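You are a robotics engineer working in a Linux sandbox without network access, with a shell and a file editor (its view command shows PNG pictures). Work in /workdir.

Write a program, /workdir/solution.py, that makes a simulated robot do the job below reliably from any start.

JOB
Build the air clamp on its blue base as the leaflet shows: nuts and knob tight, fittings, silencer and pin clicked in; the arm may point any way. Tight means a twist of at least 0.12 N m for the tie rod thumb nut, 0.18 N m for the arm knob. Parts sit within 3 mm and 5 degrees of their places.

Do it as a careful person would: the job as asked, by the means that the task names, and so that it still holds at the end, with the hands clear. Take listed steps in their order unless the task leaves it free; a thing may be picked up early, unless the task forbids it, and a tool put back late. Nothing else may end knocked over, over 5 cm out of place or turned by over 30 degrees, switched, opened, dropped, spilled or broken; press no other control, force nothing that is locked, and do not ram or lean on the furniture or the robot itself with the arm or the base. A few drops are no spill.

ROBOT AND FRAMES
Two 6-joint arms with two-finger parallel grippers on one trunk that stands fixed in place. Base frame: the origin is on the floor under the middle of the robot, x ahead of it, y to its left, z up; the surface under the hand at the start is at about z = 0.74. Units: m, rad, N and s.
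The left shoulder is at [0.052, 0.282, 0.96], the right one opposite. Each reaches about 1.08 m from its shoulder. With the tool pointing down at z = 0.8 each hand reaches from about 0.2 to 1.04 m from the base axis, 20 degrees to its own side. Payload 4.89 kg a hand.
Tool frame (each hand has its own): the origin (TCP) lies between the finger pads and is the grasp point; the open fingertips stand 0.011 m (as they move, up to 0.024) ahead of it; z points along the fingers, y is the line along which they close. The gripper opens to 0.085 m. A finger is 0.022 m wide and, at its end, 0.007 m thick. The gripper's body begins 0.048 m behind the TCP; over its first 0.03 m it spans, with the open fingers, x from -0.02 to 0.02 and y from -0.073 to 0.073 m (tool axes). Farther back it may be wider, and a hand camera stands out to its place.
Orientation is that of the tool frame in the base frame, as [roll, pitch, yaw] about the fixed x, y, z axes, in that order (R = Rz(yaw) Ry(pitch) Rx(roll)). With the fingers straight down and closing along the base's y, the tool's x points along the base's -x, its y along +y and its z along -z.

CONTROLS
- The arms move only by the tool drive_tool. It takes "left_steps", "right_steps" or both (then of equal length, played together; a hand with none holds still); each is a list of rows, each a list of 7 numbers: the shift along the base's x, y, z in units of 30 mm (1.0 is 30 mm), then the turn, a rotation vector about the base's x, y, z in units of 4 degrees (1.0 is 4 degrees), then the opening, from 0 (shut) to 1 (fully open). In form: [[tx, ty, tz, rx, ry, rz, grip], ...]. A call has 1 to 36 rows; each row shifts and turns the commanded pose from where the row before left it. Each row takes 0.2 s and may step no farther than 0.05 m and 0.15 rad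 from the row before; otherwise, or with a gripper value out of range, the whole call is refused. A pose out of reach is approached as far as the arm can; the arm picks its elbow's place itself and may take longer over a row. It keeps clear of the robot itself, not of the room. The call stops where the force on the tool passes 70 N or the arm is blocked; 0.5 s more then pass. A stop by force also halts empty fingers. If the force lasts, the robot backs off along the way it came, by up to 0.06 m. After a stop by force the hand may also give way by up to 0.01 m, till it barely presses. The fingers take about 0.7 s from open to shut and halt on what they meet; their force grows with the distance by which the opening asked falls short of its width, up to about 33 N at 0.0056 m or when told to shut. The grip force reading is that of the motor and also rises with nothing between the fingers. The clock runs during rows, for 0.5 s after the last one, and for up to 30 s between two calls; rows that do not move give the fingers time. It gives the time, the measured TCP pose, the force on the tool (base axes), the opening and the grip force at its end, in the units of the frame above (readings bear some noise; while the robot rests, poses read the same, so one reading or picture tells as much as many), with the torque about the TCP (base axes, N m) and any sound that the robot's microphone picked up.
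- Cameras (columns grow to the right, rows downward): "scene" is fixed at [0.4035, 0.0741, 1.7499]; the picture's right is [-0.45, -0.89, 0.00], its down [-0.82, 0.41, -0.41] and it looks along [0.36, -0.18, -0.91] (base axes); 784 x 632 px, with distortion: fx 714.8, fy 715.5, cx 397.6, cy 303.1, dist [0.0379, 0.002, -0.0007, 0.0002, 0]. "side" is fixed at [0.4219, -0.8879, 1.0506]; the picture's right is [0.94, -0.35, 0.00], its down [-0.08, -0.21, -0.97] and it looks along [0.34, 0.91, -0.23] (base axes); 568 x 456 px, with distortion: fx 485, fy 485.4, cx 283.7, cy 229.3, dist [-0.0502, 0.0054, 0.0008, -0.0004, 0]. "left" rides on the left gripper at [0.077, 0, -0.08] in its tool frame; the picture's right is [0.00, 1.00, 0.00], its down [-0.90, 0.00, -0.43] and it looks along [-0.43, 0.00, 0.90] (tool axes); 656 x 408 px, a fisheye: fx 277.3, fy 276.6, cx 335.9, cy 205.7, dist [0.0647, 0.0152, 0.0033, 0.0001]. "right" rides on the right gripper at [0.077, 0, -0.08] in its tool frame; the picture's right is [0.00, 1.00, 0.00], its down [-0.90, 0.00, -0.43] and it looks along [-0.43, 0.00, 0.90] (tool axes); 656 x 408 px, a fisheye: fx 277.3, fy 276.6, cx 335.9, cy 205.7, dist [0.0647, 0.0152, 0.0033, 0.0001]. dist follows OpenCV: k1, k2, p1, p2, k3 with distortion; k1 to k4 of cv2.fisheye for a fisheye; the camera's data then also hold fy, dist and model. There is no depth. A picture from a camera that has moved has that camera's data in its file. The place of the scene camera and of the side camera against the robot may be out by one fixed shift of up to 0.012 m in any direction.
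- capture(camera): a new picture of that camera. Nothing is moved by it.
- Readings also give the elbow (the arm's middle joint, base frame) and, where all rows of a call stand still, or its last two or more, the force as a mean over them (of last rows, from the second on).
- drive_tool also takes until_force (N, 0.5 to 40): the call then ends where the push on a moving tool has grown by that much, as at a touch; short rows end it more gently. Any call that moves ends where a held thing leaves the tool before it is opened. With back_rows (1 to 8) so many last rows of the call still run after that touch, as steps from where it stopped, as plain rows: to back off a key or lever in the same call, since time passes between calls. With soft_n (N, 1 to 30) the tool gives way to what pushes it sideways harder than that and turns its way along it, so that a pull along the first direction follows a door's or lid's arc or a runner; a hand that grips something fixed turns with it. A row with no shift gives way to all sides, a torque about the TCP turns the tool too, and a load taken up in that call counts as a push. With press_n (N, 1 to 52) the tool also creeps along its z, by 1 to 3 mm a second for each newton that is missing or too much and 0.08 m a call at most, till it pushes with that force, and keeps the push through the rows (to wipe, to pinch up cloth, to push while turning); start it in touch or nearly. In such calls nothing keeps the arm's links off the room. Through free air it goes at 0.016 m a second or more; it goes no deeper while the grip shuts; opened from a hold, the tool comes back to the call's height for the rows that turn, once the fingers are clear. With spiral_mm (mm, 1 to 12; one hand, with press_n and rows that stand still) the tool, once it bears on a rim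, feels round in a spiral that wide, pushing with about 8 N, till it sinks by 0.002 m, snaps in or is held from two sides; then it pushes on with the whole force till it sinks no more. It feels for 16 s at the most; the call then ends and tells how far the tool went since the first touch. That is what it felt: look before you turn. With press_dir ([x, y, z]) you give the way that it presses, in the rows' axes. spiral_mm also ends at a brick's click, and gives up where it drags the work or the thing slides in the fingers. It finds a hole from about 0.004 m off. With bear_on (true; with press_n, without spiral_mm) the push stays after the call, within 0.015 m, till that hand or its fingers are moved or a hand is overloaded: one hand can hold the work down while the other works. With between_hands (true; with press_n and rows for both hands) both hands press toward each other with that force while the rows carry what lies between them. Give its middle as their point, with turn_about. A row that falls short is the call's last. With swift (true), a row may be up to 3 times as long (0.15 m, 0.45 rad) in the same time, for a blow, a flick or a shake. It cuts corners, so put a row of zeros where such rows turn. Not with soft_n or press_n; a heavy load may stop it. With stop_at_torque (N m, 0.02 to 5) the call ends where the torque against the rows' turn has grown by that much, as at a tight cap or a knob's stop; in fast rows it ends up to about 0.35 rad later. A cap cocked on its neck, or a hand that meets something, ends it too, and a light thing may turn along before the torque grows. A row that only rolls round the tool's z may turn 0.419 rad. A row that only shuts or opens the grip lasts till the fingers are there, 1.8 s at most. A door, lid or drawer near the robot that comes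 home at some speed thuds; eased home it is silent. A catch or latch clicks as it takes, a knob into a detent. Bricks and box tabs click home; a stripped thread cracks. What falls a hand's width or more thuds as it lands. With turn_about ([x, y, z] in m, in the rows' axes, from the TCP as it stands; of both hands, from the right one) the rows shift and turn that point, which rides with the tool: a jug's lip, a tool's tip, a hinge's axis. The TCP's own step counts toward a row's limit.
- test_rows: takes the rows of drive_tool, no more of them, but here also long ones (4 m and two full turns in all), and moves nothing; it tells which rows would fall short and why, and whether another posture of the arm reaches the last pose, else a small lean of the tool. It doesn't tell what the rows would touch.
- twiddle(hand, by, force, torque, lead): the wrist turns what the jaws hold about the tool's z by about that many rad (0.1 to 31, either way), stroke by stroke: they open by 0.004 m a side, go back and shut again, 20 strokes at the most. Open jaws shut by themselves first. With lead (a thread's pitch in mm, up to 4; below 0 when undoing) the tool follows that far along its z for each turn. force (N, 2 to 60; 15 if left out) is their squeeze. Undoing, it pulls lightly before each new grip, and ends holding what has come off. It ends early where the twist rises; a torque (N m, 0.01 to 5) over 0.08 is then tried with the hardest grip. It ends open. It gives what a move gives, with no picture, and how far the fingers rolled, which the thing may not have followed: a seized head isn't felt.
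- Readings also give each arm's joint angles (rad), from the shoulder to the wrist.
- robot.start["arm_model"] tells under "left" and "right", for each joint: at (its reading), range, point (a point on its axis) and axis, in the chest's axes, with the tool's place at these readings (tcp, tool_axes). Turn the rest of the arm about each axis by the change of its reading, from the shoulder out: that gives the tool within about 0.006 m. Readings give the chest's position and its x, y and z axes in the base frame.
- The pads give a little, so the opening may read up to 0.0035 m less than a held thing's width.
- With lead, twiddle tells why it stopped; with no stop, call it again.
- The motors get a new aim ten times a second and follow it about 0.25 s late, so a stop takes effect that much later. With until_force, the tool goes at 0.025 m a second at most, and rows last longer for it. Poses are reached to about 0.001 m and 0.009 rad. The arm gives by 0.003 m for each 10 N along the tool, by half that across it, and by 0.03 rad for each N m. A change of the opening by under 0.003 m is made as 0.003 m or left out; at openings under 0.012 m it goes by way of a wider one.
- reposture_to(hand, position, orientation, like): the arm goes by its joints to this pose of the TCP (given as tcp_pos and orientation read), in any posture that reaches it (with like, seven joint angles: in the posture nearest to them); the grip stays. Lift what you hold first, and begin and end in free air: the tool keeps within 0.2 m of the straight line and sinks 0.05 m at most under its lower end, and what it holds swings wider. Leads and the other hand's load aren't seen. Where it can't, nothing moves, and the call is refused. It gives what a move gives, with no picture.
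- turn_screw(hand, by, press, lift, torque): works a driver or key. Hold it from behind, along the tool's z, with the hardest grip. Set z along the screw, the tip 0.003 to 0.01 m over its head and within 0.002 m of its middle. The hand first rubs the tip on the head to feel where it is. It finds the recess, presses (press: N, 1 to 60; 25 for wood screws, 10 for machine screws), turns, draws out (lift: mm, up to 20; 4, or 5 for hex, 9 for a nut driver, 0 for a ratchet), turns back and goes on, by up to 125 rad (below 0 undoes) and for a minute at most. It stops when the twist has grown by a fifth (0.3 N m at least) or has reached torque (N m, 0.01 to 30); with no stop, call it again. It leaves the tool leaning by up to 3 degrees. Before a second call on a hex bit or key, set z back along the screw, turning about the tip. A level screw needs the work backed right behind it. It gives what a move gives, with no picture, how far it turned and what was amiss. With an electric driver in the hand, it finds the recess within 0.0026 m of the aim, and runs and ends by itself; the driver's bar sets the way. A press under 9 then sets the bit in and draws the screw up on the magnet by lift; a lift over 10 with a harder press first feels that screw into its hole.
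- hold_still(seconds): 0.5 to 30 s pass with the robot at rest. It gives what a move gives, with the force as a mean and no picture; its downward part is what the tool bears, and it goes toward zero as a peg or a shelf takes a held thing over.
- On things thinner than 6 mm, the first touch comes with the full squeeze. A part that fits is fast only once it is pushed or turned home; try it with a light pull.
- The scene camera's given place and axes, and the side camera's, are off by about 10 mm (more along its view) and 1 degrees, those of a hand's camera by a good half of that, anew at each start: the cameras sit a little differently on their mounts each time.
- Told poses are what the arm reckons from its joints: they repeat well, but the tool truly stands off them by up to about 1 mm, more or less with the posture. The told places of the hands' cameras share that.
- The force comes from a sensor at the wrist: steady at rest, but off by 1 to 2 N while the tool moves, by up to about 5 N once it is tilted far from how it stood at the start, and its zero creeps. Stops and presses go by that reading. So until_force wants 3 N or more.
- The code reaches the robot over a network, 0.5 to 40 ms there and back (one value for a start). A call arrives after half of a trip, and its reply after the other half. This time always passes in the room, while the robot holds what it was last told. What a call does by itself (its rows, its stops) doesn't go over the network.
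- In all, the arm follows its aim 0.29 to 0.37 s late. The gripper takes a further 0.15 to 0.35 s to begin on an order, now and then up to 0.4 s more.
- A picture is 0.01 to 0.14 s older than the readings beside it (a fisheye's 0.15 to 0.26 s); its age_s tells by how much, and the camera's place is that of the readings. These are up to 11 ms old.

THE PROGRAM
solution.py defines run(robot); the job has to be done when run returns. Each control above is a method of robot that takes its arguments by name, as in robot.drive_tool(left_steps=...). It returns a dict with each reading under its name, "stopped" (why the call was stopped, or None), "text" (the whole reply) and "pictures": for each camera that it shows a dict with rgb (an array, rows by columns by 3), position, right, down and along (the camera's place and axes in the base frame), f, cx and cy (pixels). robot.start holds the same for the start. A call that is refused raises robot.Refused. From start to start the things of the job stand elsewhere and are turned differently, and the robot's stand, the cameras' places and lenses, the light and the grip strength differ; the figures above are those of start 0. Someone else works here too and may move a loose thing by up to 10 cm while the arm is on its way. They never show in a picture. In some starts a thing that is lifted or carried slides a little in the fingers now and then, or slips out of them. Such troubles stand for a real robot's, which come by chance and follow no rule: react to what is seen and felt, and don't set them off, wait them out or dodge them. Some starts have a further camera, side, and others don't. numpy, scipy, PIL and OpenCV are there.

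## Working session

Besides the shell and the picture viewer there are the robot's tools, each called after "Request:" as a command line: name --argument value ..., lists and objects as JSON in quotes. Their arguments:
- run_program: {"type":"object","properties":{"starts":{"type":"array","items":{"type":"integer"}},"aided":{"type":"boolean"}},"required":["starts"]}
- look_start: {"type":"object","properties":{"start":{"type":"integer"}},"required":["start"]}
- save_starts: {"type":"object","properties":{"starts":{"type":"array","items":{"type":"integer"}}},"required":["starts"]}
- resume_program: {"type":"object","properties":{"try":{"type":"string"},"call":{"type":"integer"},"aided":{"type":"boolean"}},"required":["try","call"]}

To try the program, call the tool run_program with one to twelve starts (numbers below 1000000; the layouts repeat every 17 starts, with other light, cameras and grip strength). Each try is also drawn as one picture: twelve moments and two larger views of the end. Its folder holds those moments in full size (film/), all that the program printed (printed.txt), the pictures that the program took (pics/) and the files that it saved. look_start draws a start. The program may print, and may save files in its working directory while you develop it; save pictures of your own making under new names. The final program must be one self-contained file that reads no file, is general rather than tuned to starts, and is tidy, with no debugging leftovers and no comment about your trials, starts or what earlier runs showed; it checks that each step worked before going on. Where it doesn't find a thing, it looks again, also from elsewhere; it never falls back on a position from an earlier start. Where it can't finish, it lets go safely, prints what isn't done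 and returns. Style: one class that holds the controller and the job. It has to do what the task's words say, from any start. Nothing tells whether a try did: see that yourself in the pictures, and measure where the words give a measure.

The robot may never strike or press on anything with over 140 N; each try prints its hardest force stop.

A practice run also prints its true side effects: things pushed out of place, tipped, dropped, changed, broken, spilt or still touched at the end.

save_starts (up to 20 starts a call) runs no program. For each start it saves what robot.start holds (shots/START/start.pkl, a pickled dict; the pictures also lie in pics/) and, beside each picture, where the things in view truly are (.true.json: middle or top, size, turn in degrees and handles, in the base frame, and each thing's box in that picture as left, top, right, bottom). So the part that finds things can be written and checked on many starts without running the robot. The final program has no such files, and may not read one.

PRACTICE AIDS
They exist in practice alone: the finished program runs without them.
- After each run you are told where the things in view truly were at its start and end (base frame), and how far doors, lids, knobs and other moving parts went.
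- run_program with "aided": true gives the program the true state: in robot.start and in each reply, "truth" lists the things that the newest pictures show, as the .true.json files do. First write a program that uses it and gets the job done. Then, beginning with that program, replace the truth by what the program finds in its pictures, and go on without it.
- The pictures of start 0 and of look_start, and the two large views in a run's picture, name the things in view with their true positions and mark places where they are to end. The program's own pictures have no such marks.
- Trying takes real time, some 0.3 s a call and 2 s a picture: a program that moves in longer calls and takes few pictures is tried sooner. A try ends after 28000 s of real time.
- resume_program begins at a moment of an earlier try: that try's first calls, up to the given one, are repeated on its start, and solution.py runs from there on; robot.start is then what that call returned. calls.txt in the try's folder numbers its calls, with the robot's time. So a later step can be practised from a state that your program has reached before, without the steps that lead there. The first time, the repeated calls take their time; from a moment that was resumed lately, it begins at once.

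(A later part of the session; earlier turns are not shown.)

```bash
cd /workdir && cat src/parts/d_find.py
```

```text
    def calibrate(self, base, views):
        """Fits both cameras' mounts and the base's pose to views from all round the base."""
        def in_camera(view, point):
            eye, axes = self.camera(view)
            return (point - eye) @ axes

        def misses(unknown):
            self.errors['left'][:2], self.errors['right'][:2] = unknown[:12].reshape(2, 2, 3)
            seen = np.array([in_camera(view, np.r_[unknown[12:], TABLE]) for view in views]) - marks
            return np.r_[np.ravel(seen * (1, 1, 0.4)) / MM, unknown[:12] / 0.01]

        for reach, step in ((0.018, 0.002), (0.004, 0.001)):
            marks = []
            for view in views:
                self.things = [thing('base', base.place, base.axes)]
                self.search(self.things[0], [view], reach, step, rises=np.linspace(-reach, reach, 9))
                marks.append(in_camera(view, self.things[0].place))
            first = np.r_[self.errors['left'][:2].ravel(), self.errors['right'][:2].ravel(), base.place[:2]]
            best = least_squares(misses, first, loss='cauchy', x_scale=MM).x
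            misses(best)
            base.place[:2] = best[12:]
        self.things = [base]
        self.search(base, views, 0.001, 0.001, np.arange(-6, 7, 1.5))
        self.refine([base], views, reaches=(4, 4, 3, 2, 1.5), calibrate=True)

    # ---------------------------------------------------------------- finding things

    def nearest_views(self, item, views, count):
        """The views that show most of a thing from closest by."""
        points = item.model.skin[::1 + len(item.model.skin) // 30] @ item.axes.T + item.place
        views = sorted(views, key=lambda view: np.linalg.norm(points.mean(0) - view.told_eye))[:3 * count]
        worth = [self.visible(view, points, ()).mean() / np.linalg.norm(points.mean(0) - view.told_eye) ** 2
                 for view in views]
        return [views[index] for index in np.argsort(worth)[::-1][:count] if worth[index] > 0]

    def seeds(self, sign, foot, views, area, count, known=()):
        """The places where a map of the table, made from the views at the sign's height, shows it best.

        A sign without a colour is any cluster of edges. The known things are blanked out of the pictures.
        """
        colour, height, inner, outer = sign
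        cell = 2 * MM
        xs, ys = (np.arange(low, high, 5 * cell) for low, high in area.T)
        coarse = np.stack(np.meshgrid(xs, ys, [foot + height * MM], indexing='ij'), -1).reshape(-1, 3)
        total, weights = 0, 1e-9
        for view in views:
            rays = self.camera(view)[0] - coarse
            length = np.linalg.norm(rays, axis=1)
            weight = (np.maximum(rays[:, 2], 0) / length) ** 6 / length ** 4
            close = length < 0.6
            weight[close] *= self.visible(view, coarse[close], ())
            layers = np.c_[self.project(view, coarse), weight * close].reshape(len(xs), len(ys), 3)
            layers = cv2.resize(layers.astype(np.float32), None, fx=5, fy=5)
            new = np.ones(view.usable.shape, np.uint8)
            for other in known:
                if self.visible(view, middle_of(other)[None], ())[0]:
                    cv2.fillConvexPoly(new, cv2.convexHull(self.project(view, points_of(other)).astype(np.int32)), 0)
            match = (colour_match(sample(view.tones, layers), colour) if colour
                     else np.linalg.norm(sample(view.edges, layers), axis=2))
            total += layers[..., 2] * sample(new, layers) * match
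            weights += layers[..., 2]
        span = np.arange(-(outer + 6) // 2, (outer + 6) // 2 + 1) * 2.0
        radius = np.hypot(*np.meshgrid(span, span))
        inside = (radius >= inner) & (radius <= outer)
        around = ~inside & (radius <= outer + 6)
        fit = cv2.filter2D(total / (weights + 1), -1, inside / inside.sum() - around / around.sum())
        peaks = np.argwhere((fit == cv2.dilate(fit, np.ones((outer // 2 + 5,) * 2))) & (fit > 0.04))
        peaks = peaks[np.argsort(-fit[tuple(peaks.T)])]
        places = np.c_[area[0] + (peaks - 2) * cell, np.full(len(peaks), foot)]
        free = (place for place in places if self.gap(place + np.outer((4, height), MM * UP), self.things) > 0)
        return list(itertools.islice(free, count))

    @staticmethod
    def gap(points, things):
        """The least distance of some points from some things, taken without their bores."""
        filled = np.r_[np.ones(7), 0]
        return min([distance(other.model.table * filled, (points - other.place) @ other.axes).min()
                    for other in things], default=1.0)

    def borne_out(self, item, views):
        """How well the views bear out a thing: under 1 is too little."""
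        edge, colour, count = self.scores(item, views)
        return float(min(edge[0] / 0.45, colour[0] / 0.3) * (1 + edge[0] + colour[0]) / 1.75) if count >= 8 else 0.0

    def candidates(self, kind, views, count, level, area, tip=0):
        """Fits a kind of thing, tipped by an angle, to the places on a level that show its sign.

        Gives the best fits, each with the views that tell most about it.
        """
        sign, period, axes, rough = SIGNS[kind], MODELS[kind].period, turn(-tip, (0, 1, 0)), []
        if tip:
            sign = (None if kind == 'nut' else sign[0], middle_of(resting(kind, np.zeros(3), axes))[2] / MM, 0, 8)
            period = period if tip == 180 else 360 if kind in ONE_WAY_UP else 180
        tries = 2 * count + 5 if kind != 'nut' else 30 if tip else 100
        for spot in self.seeds(sign, level, views, area, tries, self.of_kind(kind)):
            item = resting(kind, spot, axes)
            near = self.nearest_views(item, views, 5)
            if near and period:
                reach, step = (0.032, 0.004) if MODELS[kind].period else (0.008, 0.002)
                self.search(item, near[:2], reach, step, np.arange(0, period, 10) - period / 2)
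                for end_for_end in range(0, period, 180):
                    twin = thing(kind, item.place, item.axes)
                    rough.append((self.search(twin, near[:3], 0.006, 0.002, end_for_end + np.arange(-6, 7, 3)), twin, near))
            elif near:
                rough.append((self.search(item, near[:3], 0.005, 0.001), item, near))
        for _, item, near in sorted(rough, key=lambda candidate: -candidate[0])[:3 * count + 2]:
            self.search(item, near, 0.003, 0.001, (-2, 0, 2) if period else (0,))
            self.refine([item], near, reaches=(2, 1.5))
            yield item, near

    def has_room(self, item):
        """Whether a thing stands clear of all known things."""
        body = item.model.skin @ item.axes.T + item.place
        known = any(np.linalg.norm(middle_of(item) - middle_of(other)) < 0.8 * item.model.radius
                    for other in self.of_kind(item.kind))
        return not known and self.gap(body[body[:, 2] > body[:, 2].min() + MM], self.things) > -3 * MM

    def find(self, kind, views, count):
        """Adds up to count further things of a kind that stand as they were laid out."""
        fits = [(self.borne_out(item, near), item) for item, near in self.candidates(kind, views, count, FEET[kind], WORK_AREA)]
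        self.note('find', kind, sorted([round(c[0], 2) for c in fits])[::-1])
        for worth, item in sorted(fits, key=lambda fit: -fit[0]):
            if worth >= (0.8 if kind in PUSH_FITS else 1.2) and count and self.has_room(item):
                item.proof = min(worth / 2, 1)
                self.things.append(item)
                count -= 1

    def in_sight(self, item, views):
        """Near 1 unless known things hide most of a thing in the views."""
        seen, all_told = (sum(self.visible(view, points_of(item)[::5], things).sum() for view in views)
                          for things in (self.things, ()))
        return min(seen / max(0.7 * all_told, 1), 1)

    def fallen_fits(self, kind, views, area):
        """Fits of a part that may stand, lie or lean, on the table or on something else: (worth, part), best first."""
        tips = [0] + [MODELS[kind].lying] * (not MODELS[kind].period) + [180] * (kind in ONE_WAY_UP)
        anchor, fits = self.anchor(), []
        levels = [TABLE, RACK_TOP, TABLE + 0.028] + [points_of(anchor)[:, 2].max()] * (anchor is not self.base)
        for level, tip in itertools.product(levels, tips):
            for item, near in self.candidates(kind, views, 1, level, area.clip(*WORK_AREA), tip):
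                if level == TABLE:
                    fits.append((self.borne_out(item, near) * self.in_sight(item, near), thing(kind, item.place, item.axes)))
                self.search(item, near, 0.002, 0.001, rises=MM * np.arange(-8, 9, 2))
                self.refine([item], near, freedom=(5, 5, 5, 8, 8, 5), reaches=(4, 3, 2, 1.5))
                low = points_of(item)[:, 2].min() - TABLE
                if abs(low) < 3 * MM or (low > 0 and self.gap(points_of(item), self.things) < 4 * MM):
                    fits.append((0.9 * self.borne_out(item, near) * self.in_sight(item, near), item))
        best = []
        for worth, item in sorted(fits, key=lambda fit: -fit[0]):
            apart = all(np.linalg.norm(middle_of(item) - middle_of(other)) > 0.025 for _, other in best)
            if worth > 0.35 and apart and self.has_room(item):
                best.append((worth, item))
        self.note('fallen', kind, [(round(w, 2), (middle_of(i) * 1000).round(), round(np.degrees(np.arccos(i.axes[2, 2].clip(-1, 1))))) for w, i in best[:4]])
        return best

    def find_leaflet(self, views):
        """Finds the leaflet, which leans back from the robot and must not be touched."""
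        candidates = []
        for place in self.seeds(SIGNS['leaflet'], TABLE, views, WORK_AREA, 2):
            leaflet = thing('leaflet', place - (0.06, 0, 0), turn(-LEAFLET_LEAN, (0, 1, 0)), 'fixed')
            near = self.nearest_views(leaflet, views, 8)
            for step in (0.012, 0.012, 0.012, 0.012, 0.006, 0.003, 0.002):
                self.search(leaflet, near, 4 * step, step, 400 * step * np.arange(-1, 2))
            self.refine([leaflet], near, reaches=(4, 3, 2))
            for aside in np.arange(-0.09, 0.1, 0.015):
                shifted = thing('leaflet', leaflet.place + aside * leaflet.axes[:, 1], leaflet.axes, 'fixed')
                self.search(shifted, near, 0.008, 0.002)
                candidates.append((self.borne_out(shifted, near), shifted))
        worth, leaflet = max(candidates, key=lambda candidate: candidate[0], default=(0, None))
        self.note('leaflet', worth, leaflet and leaflet.place)
        return [leaflet] if worth > 0.6 else []
```

```bash
cd /workdir && sed -n 245,325p src/parts/a_model.py
```

```text
    what guides it; and how far it may slide down by itself."""
    return SimpleNamespace(kind=kind, at=MM * np.r_[at, seat], top=(top - seat) * MM, fall=fall * MM, finish=finish,
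                           state=state)


STEPS = [
    step('buffer ring', 26, 111, fall=2), step('gasket', 26, 111, fall=50), step('barrel', 29, 111, fall=20),
    step('piston rod', 34, 111, fall=5, state='inside'), step('piston ring', 48, 154, fall=48, state='inside'),
    step('buffer ring', 56, 154, fall=40, state='inside'), step('gasket', 79, 154, fall=20),
    step('head', 82, 154, fall=10), step('bush', 84, 154, fall=10), step('wiper', 108, 154, fall=8),
    *[step('nut', 106, 111, at=at, finish='screw') for at in TIE_RODS],
    step('arm', 128, 154, fall=3), step('knob', 149, 154, finish='screw'),
    step('silencer', 18, 26, at=PORTS[0], finish='click'),
    *[step('fitting', 18, 26, at=at, finish='click') for at in PORTS[1:]],
    step('pin', 118, 142, finish='click'),
]


def wrap(degrees, period=360):
    return (degrees + period / 2) % period - period / 2


def thing(kind, place, axes=np.eye(3), state='loose'):
    """A thing in the scene. It counts as still there while a picture bears it out by at least its proof."""
    return SimpleNamespace(kind=kind, model=MODELS[kind], place=np.array(place, float), axes=np.array(axes),
                           state=state, proof=1.0, moved=False)


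def resting(kind, spot, axes):
    """A thing with these axes on a surface, its middle over a spot."""
    item = thing(kind, np.zeros(3), axes)
    item.place = spot - np.r_[middle_of(item)[:2], points_of(item)[:, 2].min()]
    return item


def points_of(item):
    return item.model.cloud @ item.axes.T + item.place


def middle_of(item):
    return item.place + item.axes @ item.model.middle


def heading(item):
    """A thing's turn about the upright. One that has fallen over points its foot that way."""
    return np.degrees(np.arctan2(-item.axes[0, 1], item.axes[1, 1]))


def stands(item):
    return item.axes[2, 2] > np.cos(np.radians(5))


def lies(item):
    return abs(item.axes[2, 2]) < np.cos(np.radians(45))


def fingertip(opening):
    """How far the fingertips stand ahead of the TCP."""
    return 0.024 - 0.05715 * (1 - np.sqrt(1 - (opening / 0.1143 - 0.1) ** 2))


def gripper_table(opening, shorter=0):
    """The hand as solids in its tool frame: body, wrist, camera, its bracket, links and, last, the fingers."""
    half, tip = opening / MM / 2, fingertip(opening) / MM
    solids = [block('black', -78, -38, 22, 73), disc('black', -200, -78, 42),
              block('black', -120, -70, 25, 25, at=(90, 0)), block('black', -130, -80, 63, 20, at=(3, 0))]
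    solids += [block('black', -48, tip - 36, 19.5, 14, at=(0, side * (half + 18))) for side in (-1, 1)]
    solids += [block('black', tip - 38, tip - shorter / MM, 11, 3.75, at=(0, side * (half + 3.75))) for side in (-1, 1)]
    return solid_table(solids)


def distance(table, points):
    """The signed distance of each point from the nearest of some solids, in their frame."""
    offset = np.abs(points[:, None] - table[:, :3])
    radial = np.hypot(offset[..., 0], offset[..., 1])
    beyond = offset - table[:, 3:6]
    beyond[..., 0] = np.maximum(beyond[..., 0], np.where(table[:, 7] > 0, table[:, 7] - radial, -1))
    outside = np.linalg.norm(np.maximum(beyond, 0), axis=2) + np.minimum(beyond.max(2), 0)
    return np.maximum(outside, radial - table[:, 6]).min(1)
```

```bash
cd /workdir && cat src/parts/e_plan.py && sed -n 1,300p src/parts/f_job.py
```

```text
    # ---------------------------------------------------------------- planning

    def obstacles(self, *without):
        """Points on all known things."""
        clouds = [points_of(item) for item in self.things if not any(item is other for other in without)]
        cloud = np.vstack(clouds + [np.zeros((0, 3))])
        return cloud[cloud[:, 2] > TABLE + MM]

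    @staticmethod
    def clearance(hand, pose, opening, cloud, held=None):
        """The least gap (up to 0.02) that the arm, the hand and what it holds leave to the points and the table.

        The fingertips count as 4 mm shorter, as they are meant to work right over surfaces.
        """
        axes, solids, joints = tool_axes(pose), gripper_table(opening, 4 * MM), posture(hand, pose).joints
        local = (cloud - pose[:3]) @ axes
        near = local[(abs(local - (0.025, 0, -0.09)) < (0.11, 0.095, 0.135)).all(1)]
        lowest = pose[2] + solids[:, :3] @ axes[2] - solids[:, 3:6] @ abs(axes[2])
        gaps = [0.02, distance(solids, near).min(initial=1), lowest.min() - TABLE + MM]
        balls = np.vstack([np.linspace(start, end, count) for start, end, count in zip(joints, joints[1:], (11, 5, 4))])
        high = cloud[cloud[:, 2] > balls[:, 2].min() - 0.07]
        gaps += [cdist(balls, high).min(initial=1) - 0.05, balls[:, 2].min() - TABLE - 0.05]
        if held:
            local = (local - held.offset) @ held.axes
            reach = held.item.model.radius + held.item.model.height + 0.02
            gaps.append(distance(held.item.model.table, local[(abs(local) < reach).all(1)]).min(initial=1))
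            gaps.append((held.item.model.cloud @ held.axes.T + held.offset).dot(axes[2]).min() + pose[2] - TABLE)
        return min(gaps)

    def route(self, hand, goal, opening=None):
        """Stations to the goal: up, across and down, at the least height that keeps clear of all things."""
        start, cloud = self.pose(hand), self.obstacles(self.held and self.held.item)
        openings = {round(width, 3) for width in (self.opening(hand), opening) if width is not None}
        best = (-1, None)
        for back, height in itertools.product((0, 0.1), np.arange(min(start[2], goal[2]), 1.1, 0.025)):
            first, last = (raised(pose, max(height - pose[2], 0)) for pose in (start, goal))
            detour = [(first + last) / 2 - (back, 0, 0, 0, 0)] if back else []
            stations, worst = [start, first, *detour, last, goal], 0
            for pose in (pose for leg in zip(stations, stations[1:]) for pose in between(*leg, 0.012, 6)):
                pose = drawn_in(hand, pose)
                from_ends = min(np.linalg.norm((pose - end)[:3]) for end in (start, goal))
                gap = min(self.clearance(hand, pose, width, cloud, self.held) for width in openings)
                upright = min(np.linalg.norm((pose - end) * (1, 1, 0, MM, MM)) for end in (start, goal)) < MM
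                wanted = 1.5 * MM if upright else min(0.015, 2 * MM + 0.3 * from_ends)
                worst = min(worst, gap - wanted, 0 if within_reach(hand, pose) else -1)
                if worst <= best[0]:
                    break
            if worst > best[0]:
                best = (worst, stations)
            if worst == 0:
                break
        self.note('route', best[0])
        if best[0] < -4 * MM:
            raise RuntimeError(f'the {hand} hand has no free way')
        return best[1]

    def cheapest(self, hand, options, opening, cloud, rises, fall=0):
        """The option that is best once its clearance on the way down counts: (cost, pose, height left to fall)."""
        best = (np.inf, None, 0)
        for cost, pose in options:
            if cost + 0.1 + 20 * best[2] >= best[0]:
                break
            short = 0
            while short <= fall:
                lack = (4 if short else 1.5) * MM - self.clearance(hand, raised(pose, short), opening, cloud)
                if lack <= 0:
                    gap = min(self.clearance(hand, raised(pose, rise), opening, cloud) for rise in rises if rise >= short)
                    cost += max(0, 5 - gap / MM) * 0.5 + 25 * short
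                    if gap > 1.5 * MM and cost < best[0]:
                        best = (cost, pose, short)
                    break
                short += lack + MM
        return best

    def plan(self, item, step=None, hands=tuple(SIDE), tilts=TILTS, holds=None, lift=0.015):
        """The best hand, grip and tilt to take a part with; with a step, also to bring it to its place."""
        cloud, others, target = self.obstacles(), self.obstacles(item), step and self.target_of(step)
        options, best = [], None
        for hand, hold, tilt in itertools.product(hands, holds or GRIPS[item.kind], tilts):
            takes = grip_poses(hand, item, hold, tilt, lift)
            if not stands(item):
                takes = sorted(((cost + resting_tilt(item, pose)[1], pose) for cost, pose in takes
                                if self.clearance(hand, pose, hold.span, others) > MM), key=lambda option: option[0])
            puts = grip_poses(hand, target, hold, tilt, step.top + 4 * MM) if step and takes else [(0, None)]
            cost = abs(tilt) / (15 if item.model.radius > 0.015 else 8) + 0.3 * (hand != self.at_work)
            cost += 3 * bool(hold.aside) + 0.2 * (hold.span - hold.width) / MM + self.tried.count((hand, tilt)) * bool(step)
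            if takes and puts:
                options.append((cost + takes[0][0] + puts[0][0], cost, hand, hold, takes, puts))
        for least, cost, hand, hold, takes, puts in sorted(options, key=lambda option: option[0]):
            if best and least + 0.2 + 20 * best.short >= best.cost:
                break
            take = self.cheapest(hand, takes, hold.span + SPARE_OPENING, cloud, (0, 0.012, 0.03))
            put = (0, None, 0)
            if step and take[0] < np.inf:
                put = self.cheapest(hand, puts, hold.width + 0.008, others, np.arange(0, step.top + 0.012, 0.008), step.fall)
            cost += take[0] + put[0]
            if cost < (best.cost if best else np.inf):
                best = SimpleNamespace(cost=cost, item=item, hand=hand, hold=hold, take=take[1], put=put[1], short=put[2])
        return best

    # ---------------------------------------------------------------- looking round

    def pictures_from(self, hand, viewpoints):
        """Takes pictures with the camera at each (eye, yaw, tilt), or as near to it as reach and room allow."""
        views = []
        for eye, yaw, tilt in viewpoints:
            pose = np.r_[eye, yaw, tilt]
            pose[:3] -= tool_axes(pose) @ CAMERA_PLACE
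            with contextlib.suppress(RuntimeError):
                self.travel(hand, self.clear_above(hand, pose, FULL_OPENING), FULL_OPENING)
                views.append(self.look(hand))
        return views

    def sweep(self, shift):
        """Pictures of the whole table, each hand over its own half."""
        views, lanes = [], np.array([0.52, 0.37, 0.22, 0.07]) - shift
        for hand, side in SIDE.items():
            views += self.pictures_from(hand, [((0.67 - shift / 2, side * y, 1.01), 0, 0) for y in lanes]
                                        + [((0.91, side * y, 1.03), -150 * side, -15) for y in lanes[::-1]])
        return views

    def circle(self, spot, ring=GLANCES, hand=None):
        """Pictures of a spot from several sides."""
        hand = hand or (self.at_work if abs(spot[1]) < 0.12 else None) or ('left' if spot[1] > 0 else 'right')
        viewpoints = []
        for turned, tilt, height in ring:
            yaw = posture(hand, np.r_[spot, 0, 0]).bearing + turned * SIDE[hand]
            viewpoints.append((spot + height * (UP - np.tan(np.radians(tilt + 15)) * turn(yaw)[:, 0]), yaw, tilt))
        return self.pictures_from(hand, viewpoints)

    def survey(self):
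        """Finds the base, calibrates the cameras on it, and finds all other things."""
        self.park('right')
        views = []
        for shift in (0, 0.07):
            views += self.sweep(shift)
            for seed in self.seeds(SIGNS['base'], TABLE, views, WORK_AREA, 2):
                base = thing('base', seed + (0.0187, 0, 0), state='fixed')
                self.things = [base]
                for hand in ('right', 'left'):
                    views += self.circle(seed + 0.026 * UP, RING, hand)
                near = [view for view in views if np.linalg.norm(view.told_eye - base.place) < 0.45
                        and len(self.seen_edges(view, base)[0]) > 90]
                self.calibrate(base, near)
                self.note('base', base.place * 1000, heading(base), self.borne_out(base, near))
                if self.borne_out(base, near) >= 1:
                    self.base = base
                    return self.take_stock(views)
                self.things, self.errors = [], {hand: np.zeros((3, 3)) for hand in SIDE}
        raise RuntimeError('the base was not found')

    def take_stock(self, views):
        """Finds the parts, their racks and the leaflet, and looks again for what is missing."""
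        for shift in (None, 0.07):
            if shift:
                views = self.sweep(shift)
            if not self.of_kind('leaflet'):
                self.things += self.find_leaflet(views)
            for kind in FEET:
                if self.missing(kind):
                    self.find(kind, views, self.missing(kind))
                    self.add_racks()
            self.refine([item for item in self.things if item.kind not in ROUGHLY_MODELLED], views,
                        reaches=(2, 1.5, 1.5), calibrate=True)
            self.note('stock', {kind: self.missing(kind) for kind in FEET if self.missing(kind)}, self.errors)
            if self.of_kind('leaflet') and not any(map(self.missing, FEET)):
                break
        self.lost = [thing(kind, self.base.place) for kind in FEET for _ in range(self.missing(kind))]

    def add_racks(self):
        """Each rack lies under its pair of parts."""
        for kind in ('gasket', 'fitting'):
            pair = self.of_kind(kind)
            if len(pair) == 2 and not self.of_kind(kind + ' rack'):
                (x, y, _), middle = pair[1].place - pair[0].place, (pair[0].place + pair[1].place) / 2
                axes = turn(np.degrees(np.arctan2(y, x)))
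                self.things.append(thing(kind + ' rack', (*middle[:2], TABLE), axes, 'fixed'))

    def of_kind(self, kind, state=None):
        return [item for item in self.things if item.kind == kind and state in (None, item.state)]

    def missing(self, kind):
        return sum(step.kind == kind for step in STEPS) - len(self.of_kind(kind))

    def confirm(self, item, views):
        """Fits a thing to new pictures. Tells whether it is still there, within a few mm.

        The shiny push fits are not placed well from one side, so a small shift of theirs is not believed.
        """
        before = item.place, item.axes
        self.search(item, views, 0.004, 0.001, (-8, -4, 0, 4, 8) if lies(item) else (0,))
        self.refine([item], views, reaches=(2, 1.5))
        worth = self.borne_out(item, views)
        self.note('confirm', item.kind, round(worth, 2), (item.place - before[0]) * 1000, heading(item))
        unmoved = item.kind in PUSH_FITS and stands(item) and np.linalg.norm(item.place - before[0]) < 2.2 * MM
        if worth < item.proof or unmoved:
            item.place, item.axes = before
        return worth >= item.proof

    def lose(self, item):
        """Notes that a part is not where it was thought to be."""
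        self.things = [other for other in self.things if other is not item]
        self.lost.append(item)
        if item is self.placed:
            self.placed = None

    def searches(self, spot):
        """Pictures in which to seek a lost part, with the area to seek in: first round a spot, then all over.

        A part that fell may have knocked its neighbours away, so these are checked too.
        """
        views = self.circle(np.r_[spot[:2].clip(*WORK_AREA), TABLE])
        for other in list(self.things):
            if other.state == 'loose' and np.linalg.norm((other.place - spot)[:2]) < 0.09 and views:
                if not self.confirm(other, views):
                    self.lose(other)
        yield views, spot[:2] + np.array([[-0.16], [0.16]])
        for shift in (0, 0.07):
            yield self.sweep(shift), WORK_AREA

    def seek(self, kind, spot):
        """Finds a lost part. A doubtful fit gets a closer look."""
        for views, area in self.searches(spot):
            for worth, item in self.fallen_fits(kind, views, area)[:3] if views else ():
                if worth < 1.5:
                    middle = middle_of(item)
                    fits = self.fallen_fits(kind, self.circle(middle), middle[:2] + np.array([[-0.04], [0.04]]))
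                    worth, item = fits[0] if fits else (0, None)
                if worth >= 0.7:
                    item.proof = 0.5
                    return item
        raise RuntimeError(f'the {kind} was not found')

    def anchor(self):
        """The topmost large part of what is built."""
        return (self.of_kind('head', 'built') or self.of_kind('barrel', 'built') or [self.base])[0]

    def follow_base(self, views):
        """The base is not fixed. Where pictures show that it has moved, all that is built moves with it."""
        anchor = self.anchor()
        place, axes = anchor.place, anchor.axes
        self.search(anchor, views, 0.005, 0.001, (-4, -2, 0, 2, 4))
        self.refine([anchor], views, reaches=(2, 1.5))
        shift, twist, worth = anchor.place - place, anchor.axes @ axes.T, self.borne_out(anchor, views)
        anchor.place, anchor.axes = place, axes
        self.note('follow', anchor.kind, len(views), shift * 1000, np.degrees(twist[1, 0]), worth)
        if worth < 1.2 or (np.linalg.norm(shift) < (1.7 if len(views) == 1 else 1.3) * MM and abs(twist[1, 0]) < 0.02):
            return
        if len(views) == 1:
            closer = self.circle(points_of(anchor).mean(0))
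            return closer and self.follow_base(views + closer)
        for item in self.things:
            if item is self.base or item.state in ('built', 'inside'):
                item.place, item.axes = place + shift + twist @ (item.place - place), twist @ item.axes

    # ---------------------------------------------------------------- handling parts

    def reach_for(self, plan, pose):
        """Brings the open fingers down round a part."""
        self.travel(plan.hand, drawn_in(plan.hand, raised(pose, 0.03)), plan.hold.span + SPARE_OPENING)
        if not self.feel(plan.hand, pose, 4) and self.pose(plan.hand)[2] > pose[2] + 2.5 * MM:
            self.lose(plan.item)
            raise RuntimeError(f'the fingers met something over the {plan.item.kind}')

    def take(self, plan):
        """Looks at a part from just above, grips it and lifts it."""
        item, hand, hold, opening = plan.item, plan.hand, plan.hold, plan.hold.span + SPARE_OPENING
        self.note('plan', item.kind, item.place, plan.cost, hand, 'take', plan.take, 'put', plan.put, plan.short * 1000, 'aside', hold.aside)
        self.travel(hand, self.clear_above(hand, raised(plan.take, 0.045), opening), opening)
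        planned = heading(item)
        if not self.confirm(item, [self.look(hand)]):
            self.lose(item)
            raise RuntimeError(f'the {item.kind} is not where it was')
        self.reach_for(plan, grip_pose(hold, item, plan.take[3] + wrap(heading(item) - planned), plan.take[4]))
        self.set_fingers(hand, 0)
        self.note('gripped', item.kind, self.opening(hand) * 1000, hold.width * 1000)
        if not hold.width - 4.5 * MM < self.opening(hand) < hold.span + 2 * MM:
            self.lose(item)
            raise RuntimeError(f'the fingers missed the {item.kind}')
        self.hold_on(plan)
        if not self.drive(hand, between(self.pose(hand), raised(self.pose(hand), 0.015), 5 * MM, 2)):
            raise RuntimeError(f'the {item.kind} does not come up')

    def hold_on(self, plan):
        """Reckons how a part sits in the fingers, which have centred it and turned it parallel to their pads."""
        item, (place, axes) = plan.item, self.tool(plan.hand)
        offset = (item.place - place) @ axes
        if plan.hold.span == plan.hold.width:
            ahead = np.cross(axes[:, 1], item.axes[:, 2])
            ahead /= np.linalg.norm(ahead)
            item.axes = np.c_[ahead, axes[:, 1], np.cross(ahead, axes[:, 1])] @ turn(-plan.hold.yaw)
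            offset[1] = -plan.hold.aside
        self.held = SimpleNamespace(item=item, hand=plan.hand, hold=plan.hold, offset=offset, axes=axes.T @ item.axes,
                                    width=min(self.opening(plan.hand), plan.hold.width), seen=0)
        self.held.seen = self.slide_seen()

    def slide_seen(self):
        """How far below its reckoned place a picture shows the held part."""
        item, view = self.held.item, self.look(self.held.hand)
        self.track_held()
        level = item.place[2]
        self.study(item, view)
        self.search(item, [view], 0, 1, rises=MM * np.arange(-12, 3, 0.5))
        self.refine([item], [view], freedom=(0, 0, 3, 0, 0, 0), reaches=(1.5, 1.5))
        slide = level - item.place[2] if self.borne_out(item, [view]) >= 0.7 else self.held.seen
        self.note('slide', item.kind, slide * 1000, self.borne_out(item, [view]))
        self.track_held()
        return slide

    def allow_for_slide(self):
        seen = self.slide_seen()
        if seen - self.held.seen > MM:
            self.held.offset = self.held.offset - (seen - self.held.seen) * self.tool(self.held.hand)[1][2]

    def holding_at(self, place, pose):
        """The hand's pose, turned as this one, that holds the held part's foot at a place."""
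        return np.r_[place - tool_axes(pose) @ self.held.offset, pose[3:]]

    def release(self, hand):
        self.held = None
        self.set_fingers(hand, max(self.asked[hand], self.opening(hand) + 0.009))
        self.withdraw(hand)

    def free_spots(self, item):
        """Spots on the table to set a part down on: those with room and near at hand first."""
        spots = np.array(list(itertools.product(*(np.arange(low, high, 0.025) for low, high in STAGING_AREA.T))))
        room = cdist(spots, self.obstacles(item)[::3, :2]).min(1) - max(item.model.radius, item.model.height / 2)
        way = np.linalg.norm(spots - item.place[:2], axis=1) + 2 * np.linalg.norm(spots - self.base.place[:2], axis=1)
        return spots[np.argsort(way - 20 * np.minimum(room, 0.05) + 9 * (room < 0.01))][:50]

    def landings(self, yaw):
        """Ways to put the held part on a free spot: (hand's pose, height left to fall, the part as it then rests).

        As far as the grip allows, it is stood up and turned to this yaw; lying, its foot points away from the robot.
        """
        item, hand, hold = self.held.item, self.held.hand, self.held.hold
        cloud, (tilt, miss) = self.obstacles(item), resting_tilt(item, self.pose(hand))
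        for spot in self.free_spots(item):
            poses = [np.r_[0, 0, 0, yaw + hold.yaw + turned, tilt] for turned in range(0, 360, 15)]
            poses = [self.holding_at(resting(item.kind, (*spot, TABLE), tool_axes(pose) @ self.held.axes).place, pose)
                     for pose in poses]
            options = [(cost + abs(wrap(pose[3] - hold.yaw - yaw, item.model.period or 15)) / 15
                        + 3 * (1 + tool_axes(pose)[0] @ self.held.axes[:, 2]), pose)
                       for cost, pose in reachable(hand, poses, 0.02)]
            options.sort(key=lambda option: option[0])
            _, pose, short = self.cheapest(hand, options, hold.span + SPARE_OPENING, cloud, (0, 0.012, 0.03), 0.011)
            if pose is not None:
                axes = turn(pose[3] - hold.yaw) if miss < 10 else tool_axes(pose) @ self.held.axes
                yield pose, short, resting(item.kind, (*spot, TABLE), axes)

    def set_down(self):
        """Puts the held part down, if possible so that the next grip does its step or brings it nearer to upright."""
        def helps(rest):
            plan = self.plan(rest, step if stands(rest) else None)
            return plan and (stands(rest) or resting_tilt(rest, plan.take)[1] < (10 if lies(rest) else 15))

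        item, hand = self.held.item, self.held.hand
        step = STEPS[self.done] if STEPS[self.done].kind == item.kind else None
        good, others = itertools.tee(self.landings(heading(self.target_of(step) if step else self.base)))
        for pose, short, rest in itertools.chain((landing for landing in good if helps(landing[2])), others):
            self.note('set down', item.kind, pose, rest.axes[:, 2], short * 1000)
            self.travel(hand, drawn_in(hand, raised(pose, 0.02 + short)))
            self.feel(hand, raised(pose, -4 * MM), 3)
            item.place, item.axes, item.state, item.moved = rest.place, rest.axes, 'loose', True
            return self.release(hand)
        raise RuntimeError(f'there is no free spot for the {item.kind}')

    def lower(self, step, target, plan):
        """Lowers the held part along its guide; where it bears on a rim, it feels round for the way in.

        Tells whether the part has come far enough to be let go.
        """
        hand, item, force = plan.hand, plan.item, 8 if plan.item.kind in ('barrel', 'piston rod') else 4
        self.drive(hand, [self.holding_at(target.place + (step.top + 5 * MM) * UP, plan.put)])
        goal = self.holding_at(target.place + (plan.short or (-10 if step.finish else -3) * MM) * UP, plan.put)
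        enough = max(2.5 * MM, step.fall + 1.5 * MM)
        for width in (2, 4, 0):
            self.feel(hand, goal, force)
            self.note('touch', item.kind, (item.place - target.place) * 1000, self.readings[hand + '_ft_force'], plan.short * 1000)
            if width and item.place[2] - target.place[2] >= enough:
                if self.press(hand, force, spiral_mm=width):
                    enough = max(enough, 8 * MM)
                self.note('spiral', item.kind, (item.place - target.place) * 1000, self.readings[hand + '_ft_force'])
                goal[:2] = self.pose(hand)[:2]
            if item.place[2] - target.place[2] < enough:
                if plan.short and self.pose(hand)[2] < goal[2] - MM:
                    self.drive(hand, [goal])
                return True
        return False

    def peck(self, step, target, plan):
        """Like lower, but tries spots round the hole one by one: a spiral would drag the swivelling arm along."""
        for offset in PECKS:
            above = self.holding_at(target.place + offset + (step.top + 2 * MM) * UP, plan.put)
            self.drive(plan.hand, [np.r_[self.pose(plan.hand)[:2], above[2:]], above], rest=1)
            self.feel(plan.hand, raised(above, -step.top - 10 * MM), 3)
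            self.note('touch', 'peck', (plan.item.place - target.place) * 1000, self.readings[plan.hand + '_ft_force'])
            if plan.item.place[2] - target.place[2] < 8 * MM:
                return True
        return False
```

```bash
cd /workdir && sed -n 300,625p src/parts/f_job.py
```

```text
        return False

    def lift_off(self, step, target):
        """Draws the held part up until it is clear of its guide."""
        hand, rise = self.held.hand, target.place[2] + step.top + 0.01 - self.held.item.place[2]
        self.feel(hand, raised(self.pose(hand), max(rise, MM)), 12)

    def check_way_up(self, step, target):
        """A nut looks the same from both ends, but upside down it slides past the thread."""
        held = self.held
        if step.kind == 'nut' and held.item.place[2] < target.place[2] - 3.5 * MM:
            self.lift_off(step, target)
            held.offset = held.offset + held.item.model.height * held.axes[:, 2]
            held.axes = held.axes @ turn(180, (0, 1, 0))
            self.track_held()
            raise RuntimeError('the nut is upside down')

    def insert(self, step, target, plan):
        """Brings the held part over its guide and lowers it. If it slips out there, it may well land in its place."""
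        try:
            for _ in range(2):
                above = self.holding_at(target.place + (step.top + 0.012) * UP, plan.put)
                self.travel(plan.hand, drawn_in(plan.hand, above))
                self.allow_for_slide()
                if (self.peck if step.kind == 'pin' else self.lower)(step, target, plan):
                    return self.check_way_up(step, target)
                self.lift_off(step, target)
            raise RuntimeError(f'the {step.kind} does not go in')
        except RuntimeError:
            if self.held or np.linalg.norm((plan.item.place - target.place)[:2]) > 4 * MM:
                raise
            self.things.append(self.lost.pop())

    def check_seated(self, item):
        """Looks whether a part has reached its seat: from where the hand is, then from several sides."""
        views = [self.look(self.at_work)]
        self.follow_base(views)
        seat = item.place
        for least in (0.8, 0.6):
            item.place = seat
            self.study(item, views[-1])
            self.search(item, views, 0.5 * MM, 0.5 * MM, rises=MM * np.arange(-4, 56))
            rise, worth = item.place[2] - seat[2], self.borne_out(item, views)
            self.note('seated', item.kind, rise * 1000, round(worth, 2))
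            if worth >= least and rise < 4.5 * MM:
                item.place = seat
                return
            if least > 0.6:
                views += self.circle(seat)
        if worth < 0.6:
            self.lose(item)
        item.state, item.proof, self.placed = 'stuck', 0.5, None
        raise RuntimeError(f'the {item.kind} is not in its seat')

    def tighten(self, hand, item, pose):
        """Turns a nut or knob on slowly with the hardest grip. Tells whether it became tight."""
        torque = THREADS[item.kind][1]
        self.drive(hand, [pose])
        self.roll(hand, self.wind(hand) + 20)
        self.set_fingers(hand, 0)
        self.roll(hand, self.wind(hand) - 55, pace=2, stop_at_torque=torque)
        self.note('tighten', self.readings[hand + '_ft_torque'], self.wind(hand), self.opening(hand) * 1000, self.readings['stopped'])
        return 'torque' in (self.readings['stopped'] or '') or self.readings[hand + '_ft_torque'][2] > 0.75 * torque

    def turn_down(self, plan):
        """Runs a nut or knob down its thread with a light grip, stroke by stroke, and tightens it."""
        hand, item, width, (lead, _) = plan.hand, plan.item, plan.hold.width, THREADS[plan.item.kind]
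        level, sunk, travelled = self.wind(hand), 0.0, 0.0
        try:
            for stroke in range(1, 2 * STROKES):
                sink = min(travelled, 4 * MM) - sunk
                self.roll(hand, STROKE_END, sink=sink)
                sunk += sink
                self.set_fingers(hand, width - 3 * MM)
                if self.opening(hand) < width - 2.4 * MM:
                    self.lose(item)
                    raise RuntimeError(f'the {item.kind} is not on its thread')
                free = self.roll(hand, -STROKE_END, stop_at_torque=0.08)
                travelled += lead * (STROKE_END - self.wind(hand)) / 360
                self.note('stroke', travelled * 1000, self.opening(hand) * 1000, self.readings[hand + '_gripper_force'], self.readings[hand + '_ft_force'], self.readings[hand + '_ft_torque'])
                self.set_fingers(hand, width + 0.008)
                if not free or stroke >= STROKES:
                    self.roll(hand, level)
                    if self.tighten(hand, item, raised(plan.take, -sunk)):
                        return
                    self.set_fingers(hand, width + 0.008)
            raise RuntimeError(f'the {item.kind} does not become tight')
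        finally:
            self.set_fingers(hand, width + 0.008)
            self.roll(hand, level)

    @contextlib.contextmanager
    def arm_forked(self, hand):
        """Keeps a hand's open fingers on both sides of the arm meanwhile, so that it cannot turn with the knob."""
        arm = self.of_kind('arm')[0]
        pose = unwound(hand, np.r_[0, 0, 0, heading(arm) + 180, 60])
        pose[:3] = arm.place + 26 * MM * arm.axes[:, 0] + 4 * MM * UP - fingertip(0.025) * tool_axes(pose)[:, 2]
        outside = pose + np.r_[0.04 * arm.axes[:, 0] + 0.04 * UP, 0, 0]
        try:
            self.follow(hand, self.route(hand, outside, 0.05), 0.05)
            self.feel(hand, pose, 5)
            self.set_fingers(hand, 0.025)
            self.note('fork', (self.pose(hand) - pose)[:3] * 1000, self.opening(hand) * 1000, self.readings[hand + '_ft_force'])
            yield
        finally:
            self.set_fingers(hand, 0.05)
            if np.linalg.norm((self.pose(hand) - pose)[:3]) < 0.05:
                self.follow(hand, [self.pose(hand), outside])
            self.park(hand)

    def screw(self, item):
        """Screws on a nut or knob that rests on its thread, with the hand as upright as its reach allows."""
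        hands = (self.screwing_hand(),) if item.kind == 'knob' else tuple(SIDE)
        plans = (self.plan(item, hands=hands, tilts=[tilt], lift=2 * MM) for tilt in range(13))
        plan = next(filter(None, plans), None)
        if not plan:
            raise RuntimeError(f'no hand can turn the {item.kind}')
        self.note('screw', item.kind, plan.hand, plan.take)
        self.reach_for(plan, plan.take)
        other = next(hand for hand in SIDE if hand != plan.hand)
        with self.arm_forked(other) if item.kind == 'knob' else contextlib.nullcontext():
            self.turn_down(plan)
        self.withdraw(plan.hand)
        item.place = item.place - 6 * MM * UP

    def click(self, item):
        """Presses a push fit home with the shut fingertips."""
        if self.snapped:
            return
        height = item.model.height / MM
        plan = self.plan(item, holds=[grip(0, height, height + 0.5)])
        if not plan:
            raise RuntimeError(f'no hand can press the {item.kind}')
        self.travel(plan.hand, drawn_in(plan.hand, raised(plan.take, 0.014)), 0)
        if self.feel(plan.hand, raised(plan.take, -7 * MM), 4):
            self.lose(item)
            raise RuntimeError(f'the {item.kind} is not in its hole')
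        self.note('top', item.kind, (self.pose(plan.hand) - plan.take)[2] * 1000, plan.hand, plan.take)
        for force in (20, 26, 32):
            self.press(plan.hand, force)
            self.note('pressed', (self.pose(plan.hand) - plan.take)[:3] * 1000)
            if self.snapped:
                return self.withdraw(plan.hand)
        raise RuntimeError(f'the {item.kind} does not click in')

    # ---------------------------------------------------------------- the job

    def screwing_hand(self):
        """The hand that stands most upright over the base."""
        return min(SIDE, key=lambda hand: posture(hand, np.r_[self.base.place + 0.17 * UP, 0, 0]).stretch)

    def target_of(self, step):
        """A step's part in its place. The arm points away from the hand that screws the knob on."""
        target = thing(step.kind, self.base.place + self.base.axes @ step.at, self.base.axes, step.state)
        if step.kind == 'arm':
            target.axes = turn(-100 * SIDE[self.screwing_hand()])
            target.place += 29 * MM * target.axes[:, 0]
        if step.kind == 'pin':
            arm = self.of_kind('arm')[0]
            target.place[:2] = (arm.place + 32 * MM * arm.axes[:, 0])[:2]
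        return target

    def clear_shadow(self):
        """Sets out in front those parts that the finished stack would bar the way to."""
        for item in [item for item in self.things if item.state == 'loose' and item.place[2] < RACK_HOLES - MM]:
            last = max(index for index, step in enumerate(STEPS) if step.kind == item.kind)
            if np.linalg.norm(item.place - self.base.place) > 0.17 or item.place[0] < self.base.place[0] - 0.03:
                continue
            present, earlier = self.things, {step.kind for step in STEPS[:last]} - {item.kind}
            stack = [self.target_of(step) for step in STEPS[:last]]
            self.things = [other for other in present if other.kind not in earlier] + stack
            barred = not self.plan(item)
            self.things = present
            plan = barred and (self.plan(item) or self.best_plan([item], holds=askew(GRIPS[item.kind][0])))
            if plan:
                self.note('shadowed', item.kind)
                self.take(plan)
                self.set_down()

    def best_plan(self, items, **options):
        plans = filter(None, (self.plan(item, **options) for item in items))
        return min(plans, key=lambda plan: plan.cost, default=None)

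    def make_way(self, items):
        """A plan that frees one of some hemmed-in parts: by taking a neighbour away, or the part itself askew."""
        present, kind = self.things, items[0].kind
        others = [other for other in present if other.state == 'loose' and other.kind != kind]
        others.sort(key=lambda other: self.gap(points_of(other), items))
        plans = list(filter(None, map(self.plan, others[:4])))
        for plan in plans:
            self.things = [other for other in present if other is not plan.item]
            helps = self.best_plan(items)
            self.things = present
            if helps:
                return plan
        return (self.best_plan(items, holds=askew(GRIPS[kind][0]))
                or next((plan for plan in plans if not plan.item.moved), None))

    def choose(self, step):
        """The plan for a step. Where no grip serves both for taking a part and for its place, as when it has
        fallen over or is hemmed in, the part or its neighbour is first set down on a free spot."""
        for _ in range(6):
            items = self.of_kind(step.kind, 'stuck') or self.of_kind(step.kind, 'loose')
            plan = self.best_plan(filter(stands, items), step=step)
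            if plan:
                return plan
            plan = self.best_plan(items) or self.make_way(items)
            if not plan:
                break
            self.take(plan)
            self.set_down()
        raise RuntimeError(f'no {step.kind} can be taken')

    def align_square(self, yaw):
        """Pinches the rod's square, which spins freely, and turns it to this yaw."""
        hand, rod = self.screwing_hand(), self.of_kind('piston rod')[0]
        bearing = posture(hand, np.r_[rod.place, 0, 0]).bearing
        yaw = bearing + wrap(yaw - bearing, 90)
        tilt = next(tilt for tilt in TILTS if within_reach(hand, raised(grip_pose(SQUARE_GRIP, rod, yaw, tilt), 0.005)))
        for turned in (0, 40, -35):
            first, last = (grip_pose(SQUARE_GRIP, rod, yaw + angle, tilt) for angle in (turned, 0))
            self.travel(hand, drawn_in(hand, raised(first, 0.03)), 0.024)
            self.feel(hand, first, 4)
            self.set_fingers(hand, 0)
            self.drive(hand, between(self.pose(hand), last, 5 * MM, 4), rest=2)
            width = self.opening(hand)
            self.note('square', width * 1000)
            self.set_fingers(hand, 0.024)
            self.withdraw(hand)
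            if 6 * MM < width < 9.6 * MM:
                return
        raise RuntimeError("the rod's square does not turn into line")

    def measure_arm(self):
        """Finds just where the arm points, now that it is clamped."""
        arm = self.of_kind('arm')[0]
        views = self.circle(arm.place)
        self.search(arm, views, 0.008, 0.001, np.arange(-12, 13, 2))
        self.refine([arm], views, reaches=(2, 1.5))
        self.note('arm', self.borne_out(arm, views), heading(arm), (arm.place - 29 * MM * arm.axes[:, 0] - self.base.place) * 1000)

    def bring(self, step):
        """Takes a part and lets it go in its place."""
        if step.kind == 'pin':
            self.measure_arm()
        target = self.target_of(step)
        if step.kind == 'arm' and not self.of_kind('arm', 'stuck'):
            self.align_square(heading(target))
        plan = self.choose(step)
        item, self.snapped = plan.item, False
        self.tried.append((plan.hand, plan.take[4]))
        self.take(plan)
        if item.state == 'stuck':
            self.lift_off(step, target)
        self.insert(step, target, plan)
        if step.finish and self.held:
            target.place[:2] = item.place[:2]
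        item.place, item.axes, item.state, self.placed = target.place, target.axes, step.state, item
        self.release(plan.hand)

    def mount(self, step):
        """Brings a part to its place, makes it fast and checks it."""
        if not self.placed:
            self.bring(step)
        if step.finish:
            (self.screw if step.finish == 'screw' else self.click)(self.placed)
            self.follow_base([self.look(self.at_work)])
        else:
            self.check_seated(self.placed)

    def free_hand(self):
        """Sets down what is held, and draws the hand up."""
        if self.held:
            self.set_down()
        elif self.at_work:
            self.release(self.at_work)

    def persist(self, action, *arguments):
        """Tries an action several times, and puts things right in between."""
        for attempt in range(TRIES):
            try:
                if attempt:
                    self.free_hand()
                while self.lost:
                    self.things.append(self.seek(self.lost[0].kind, self.lost[0].place))
                    self.lost.pop(0)
                if attempt > 1 and self.base:
                    self.follow_base(self.circle(points_of(self.anchor()).mean(0)))
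                return action(*arguments)
            except RuntimeError as trouble:
                self.note('TROUBLE', trouble)
                if attempt == TRIES - 1:
                    raise

    def stand_clear(self):
        """Lets go of everything and takes the hand to its side."""
        with contextlib.suppress(RuntimeError):
            self.free_hand()
        with contextlib.suppress(RuntimeError):
            if self.held:
                self.release(self.held.hand)
            if self.at_work:
                self.park(self.at_work)

    def prepare(self):
        self.persist(self.survey)
        self.persist(self.clear_shadow)

    def build(self):
        try:
            self.prepare()
            while self.done < len(STEPS):
                self.mark()
                self.persist(self.mount, STEPS[self.done])
                self.done, self.placed, self.tried = self.done + 1, None, []
            print('The air clamp is built.')
        except RuntimeError as trouble:
            print(f'Stopped, as {trouble}. Not done:', ', '.join(step.kind for step in STEPS[self.done:]))
        self.stand_clear()


def run(robot):
    ClampBuilder(robot).build()
```

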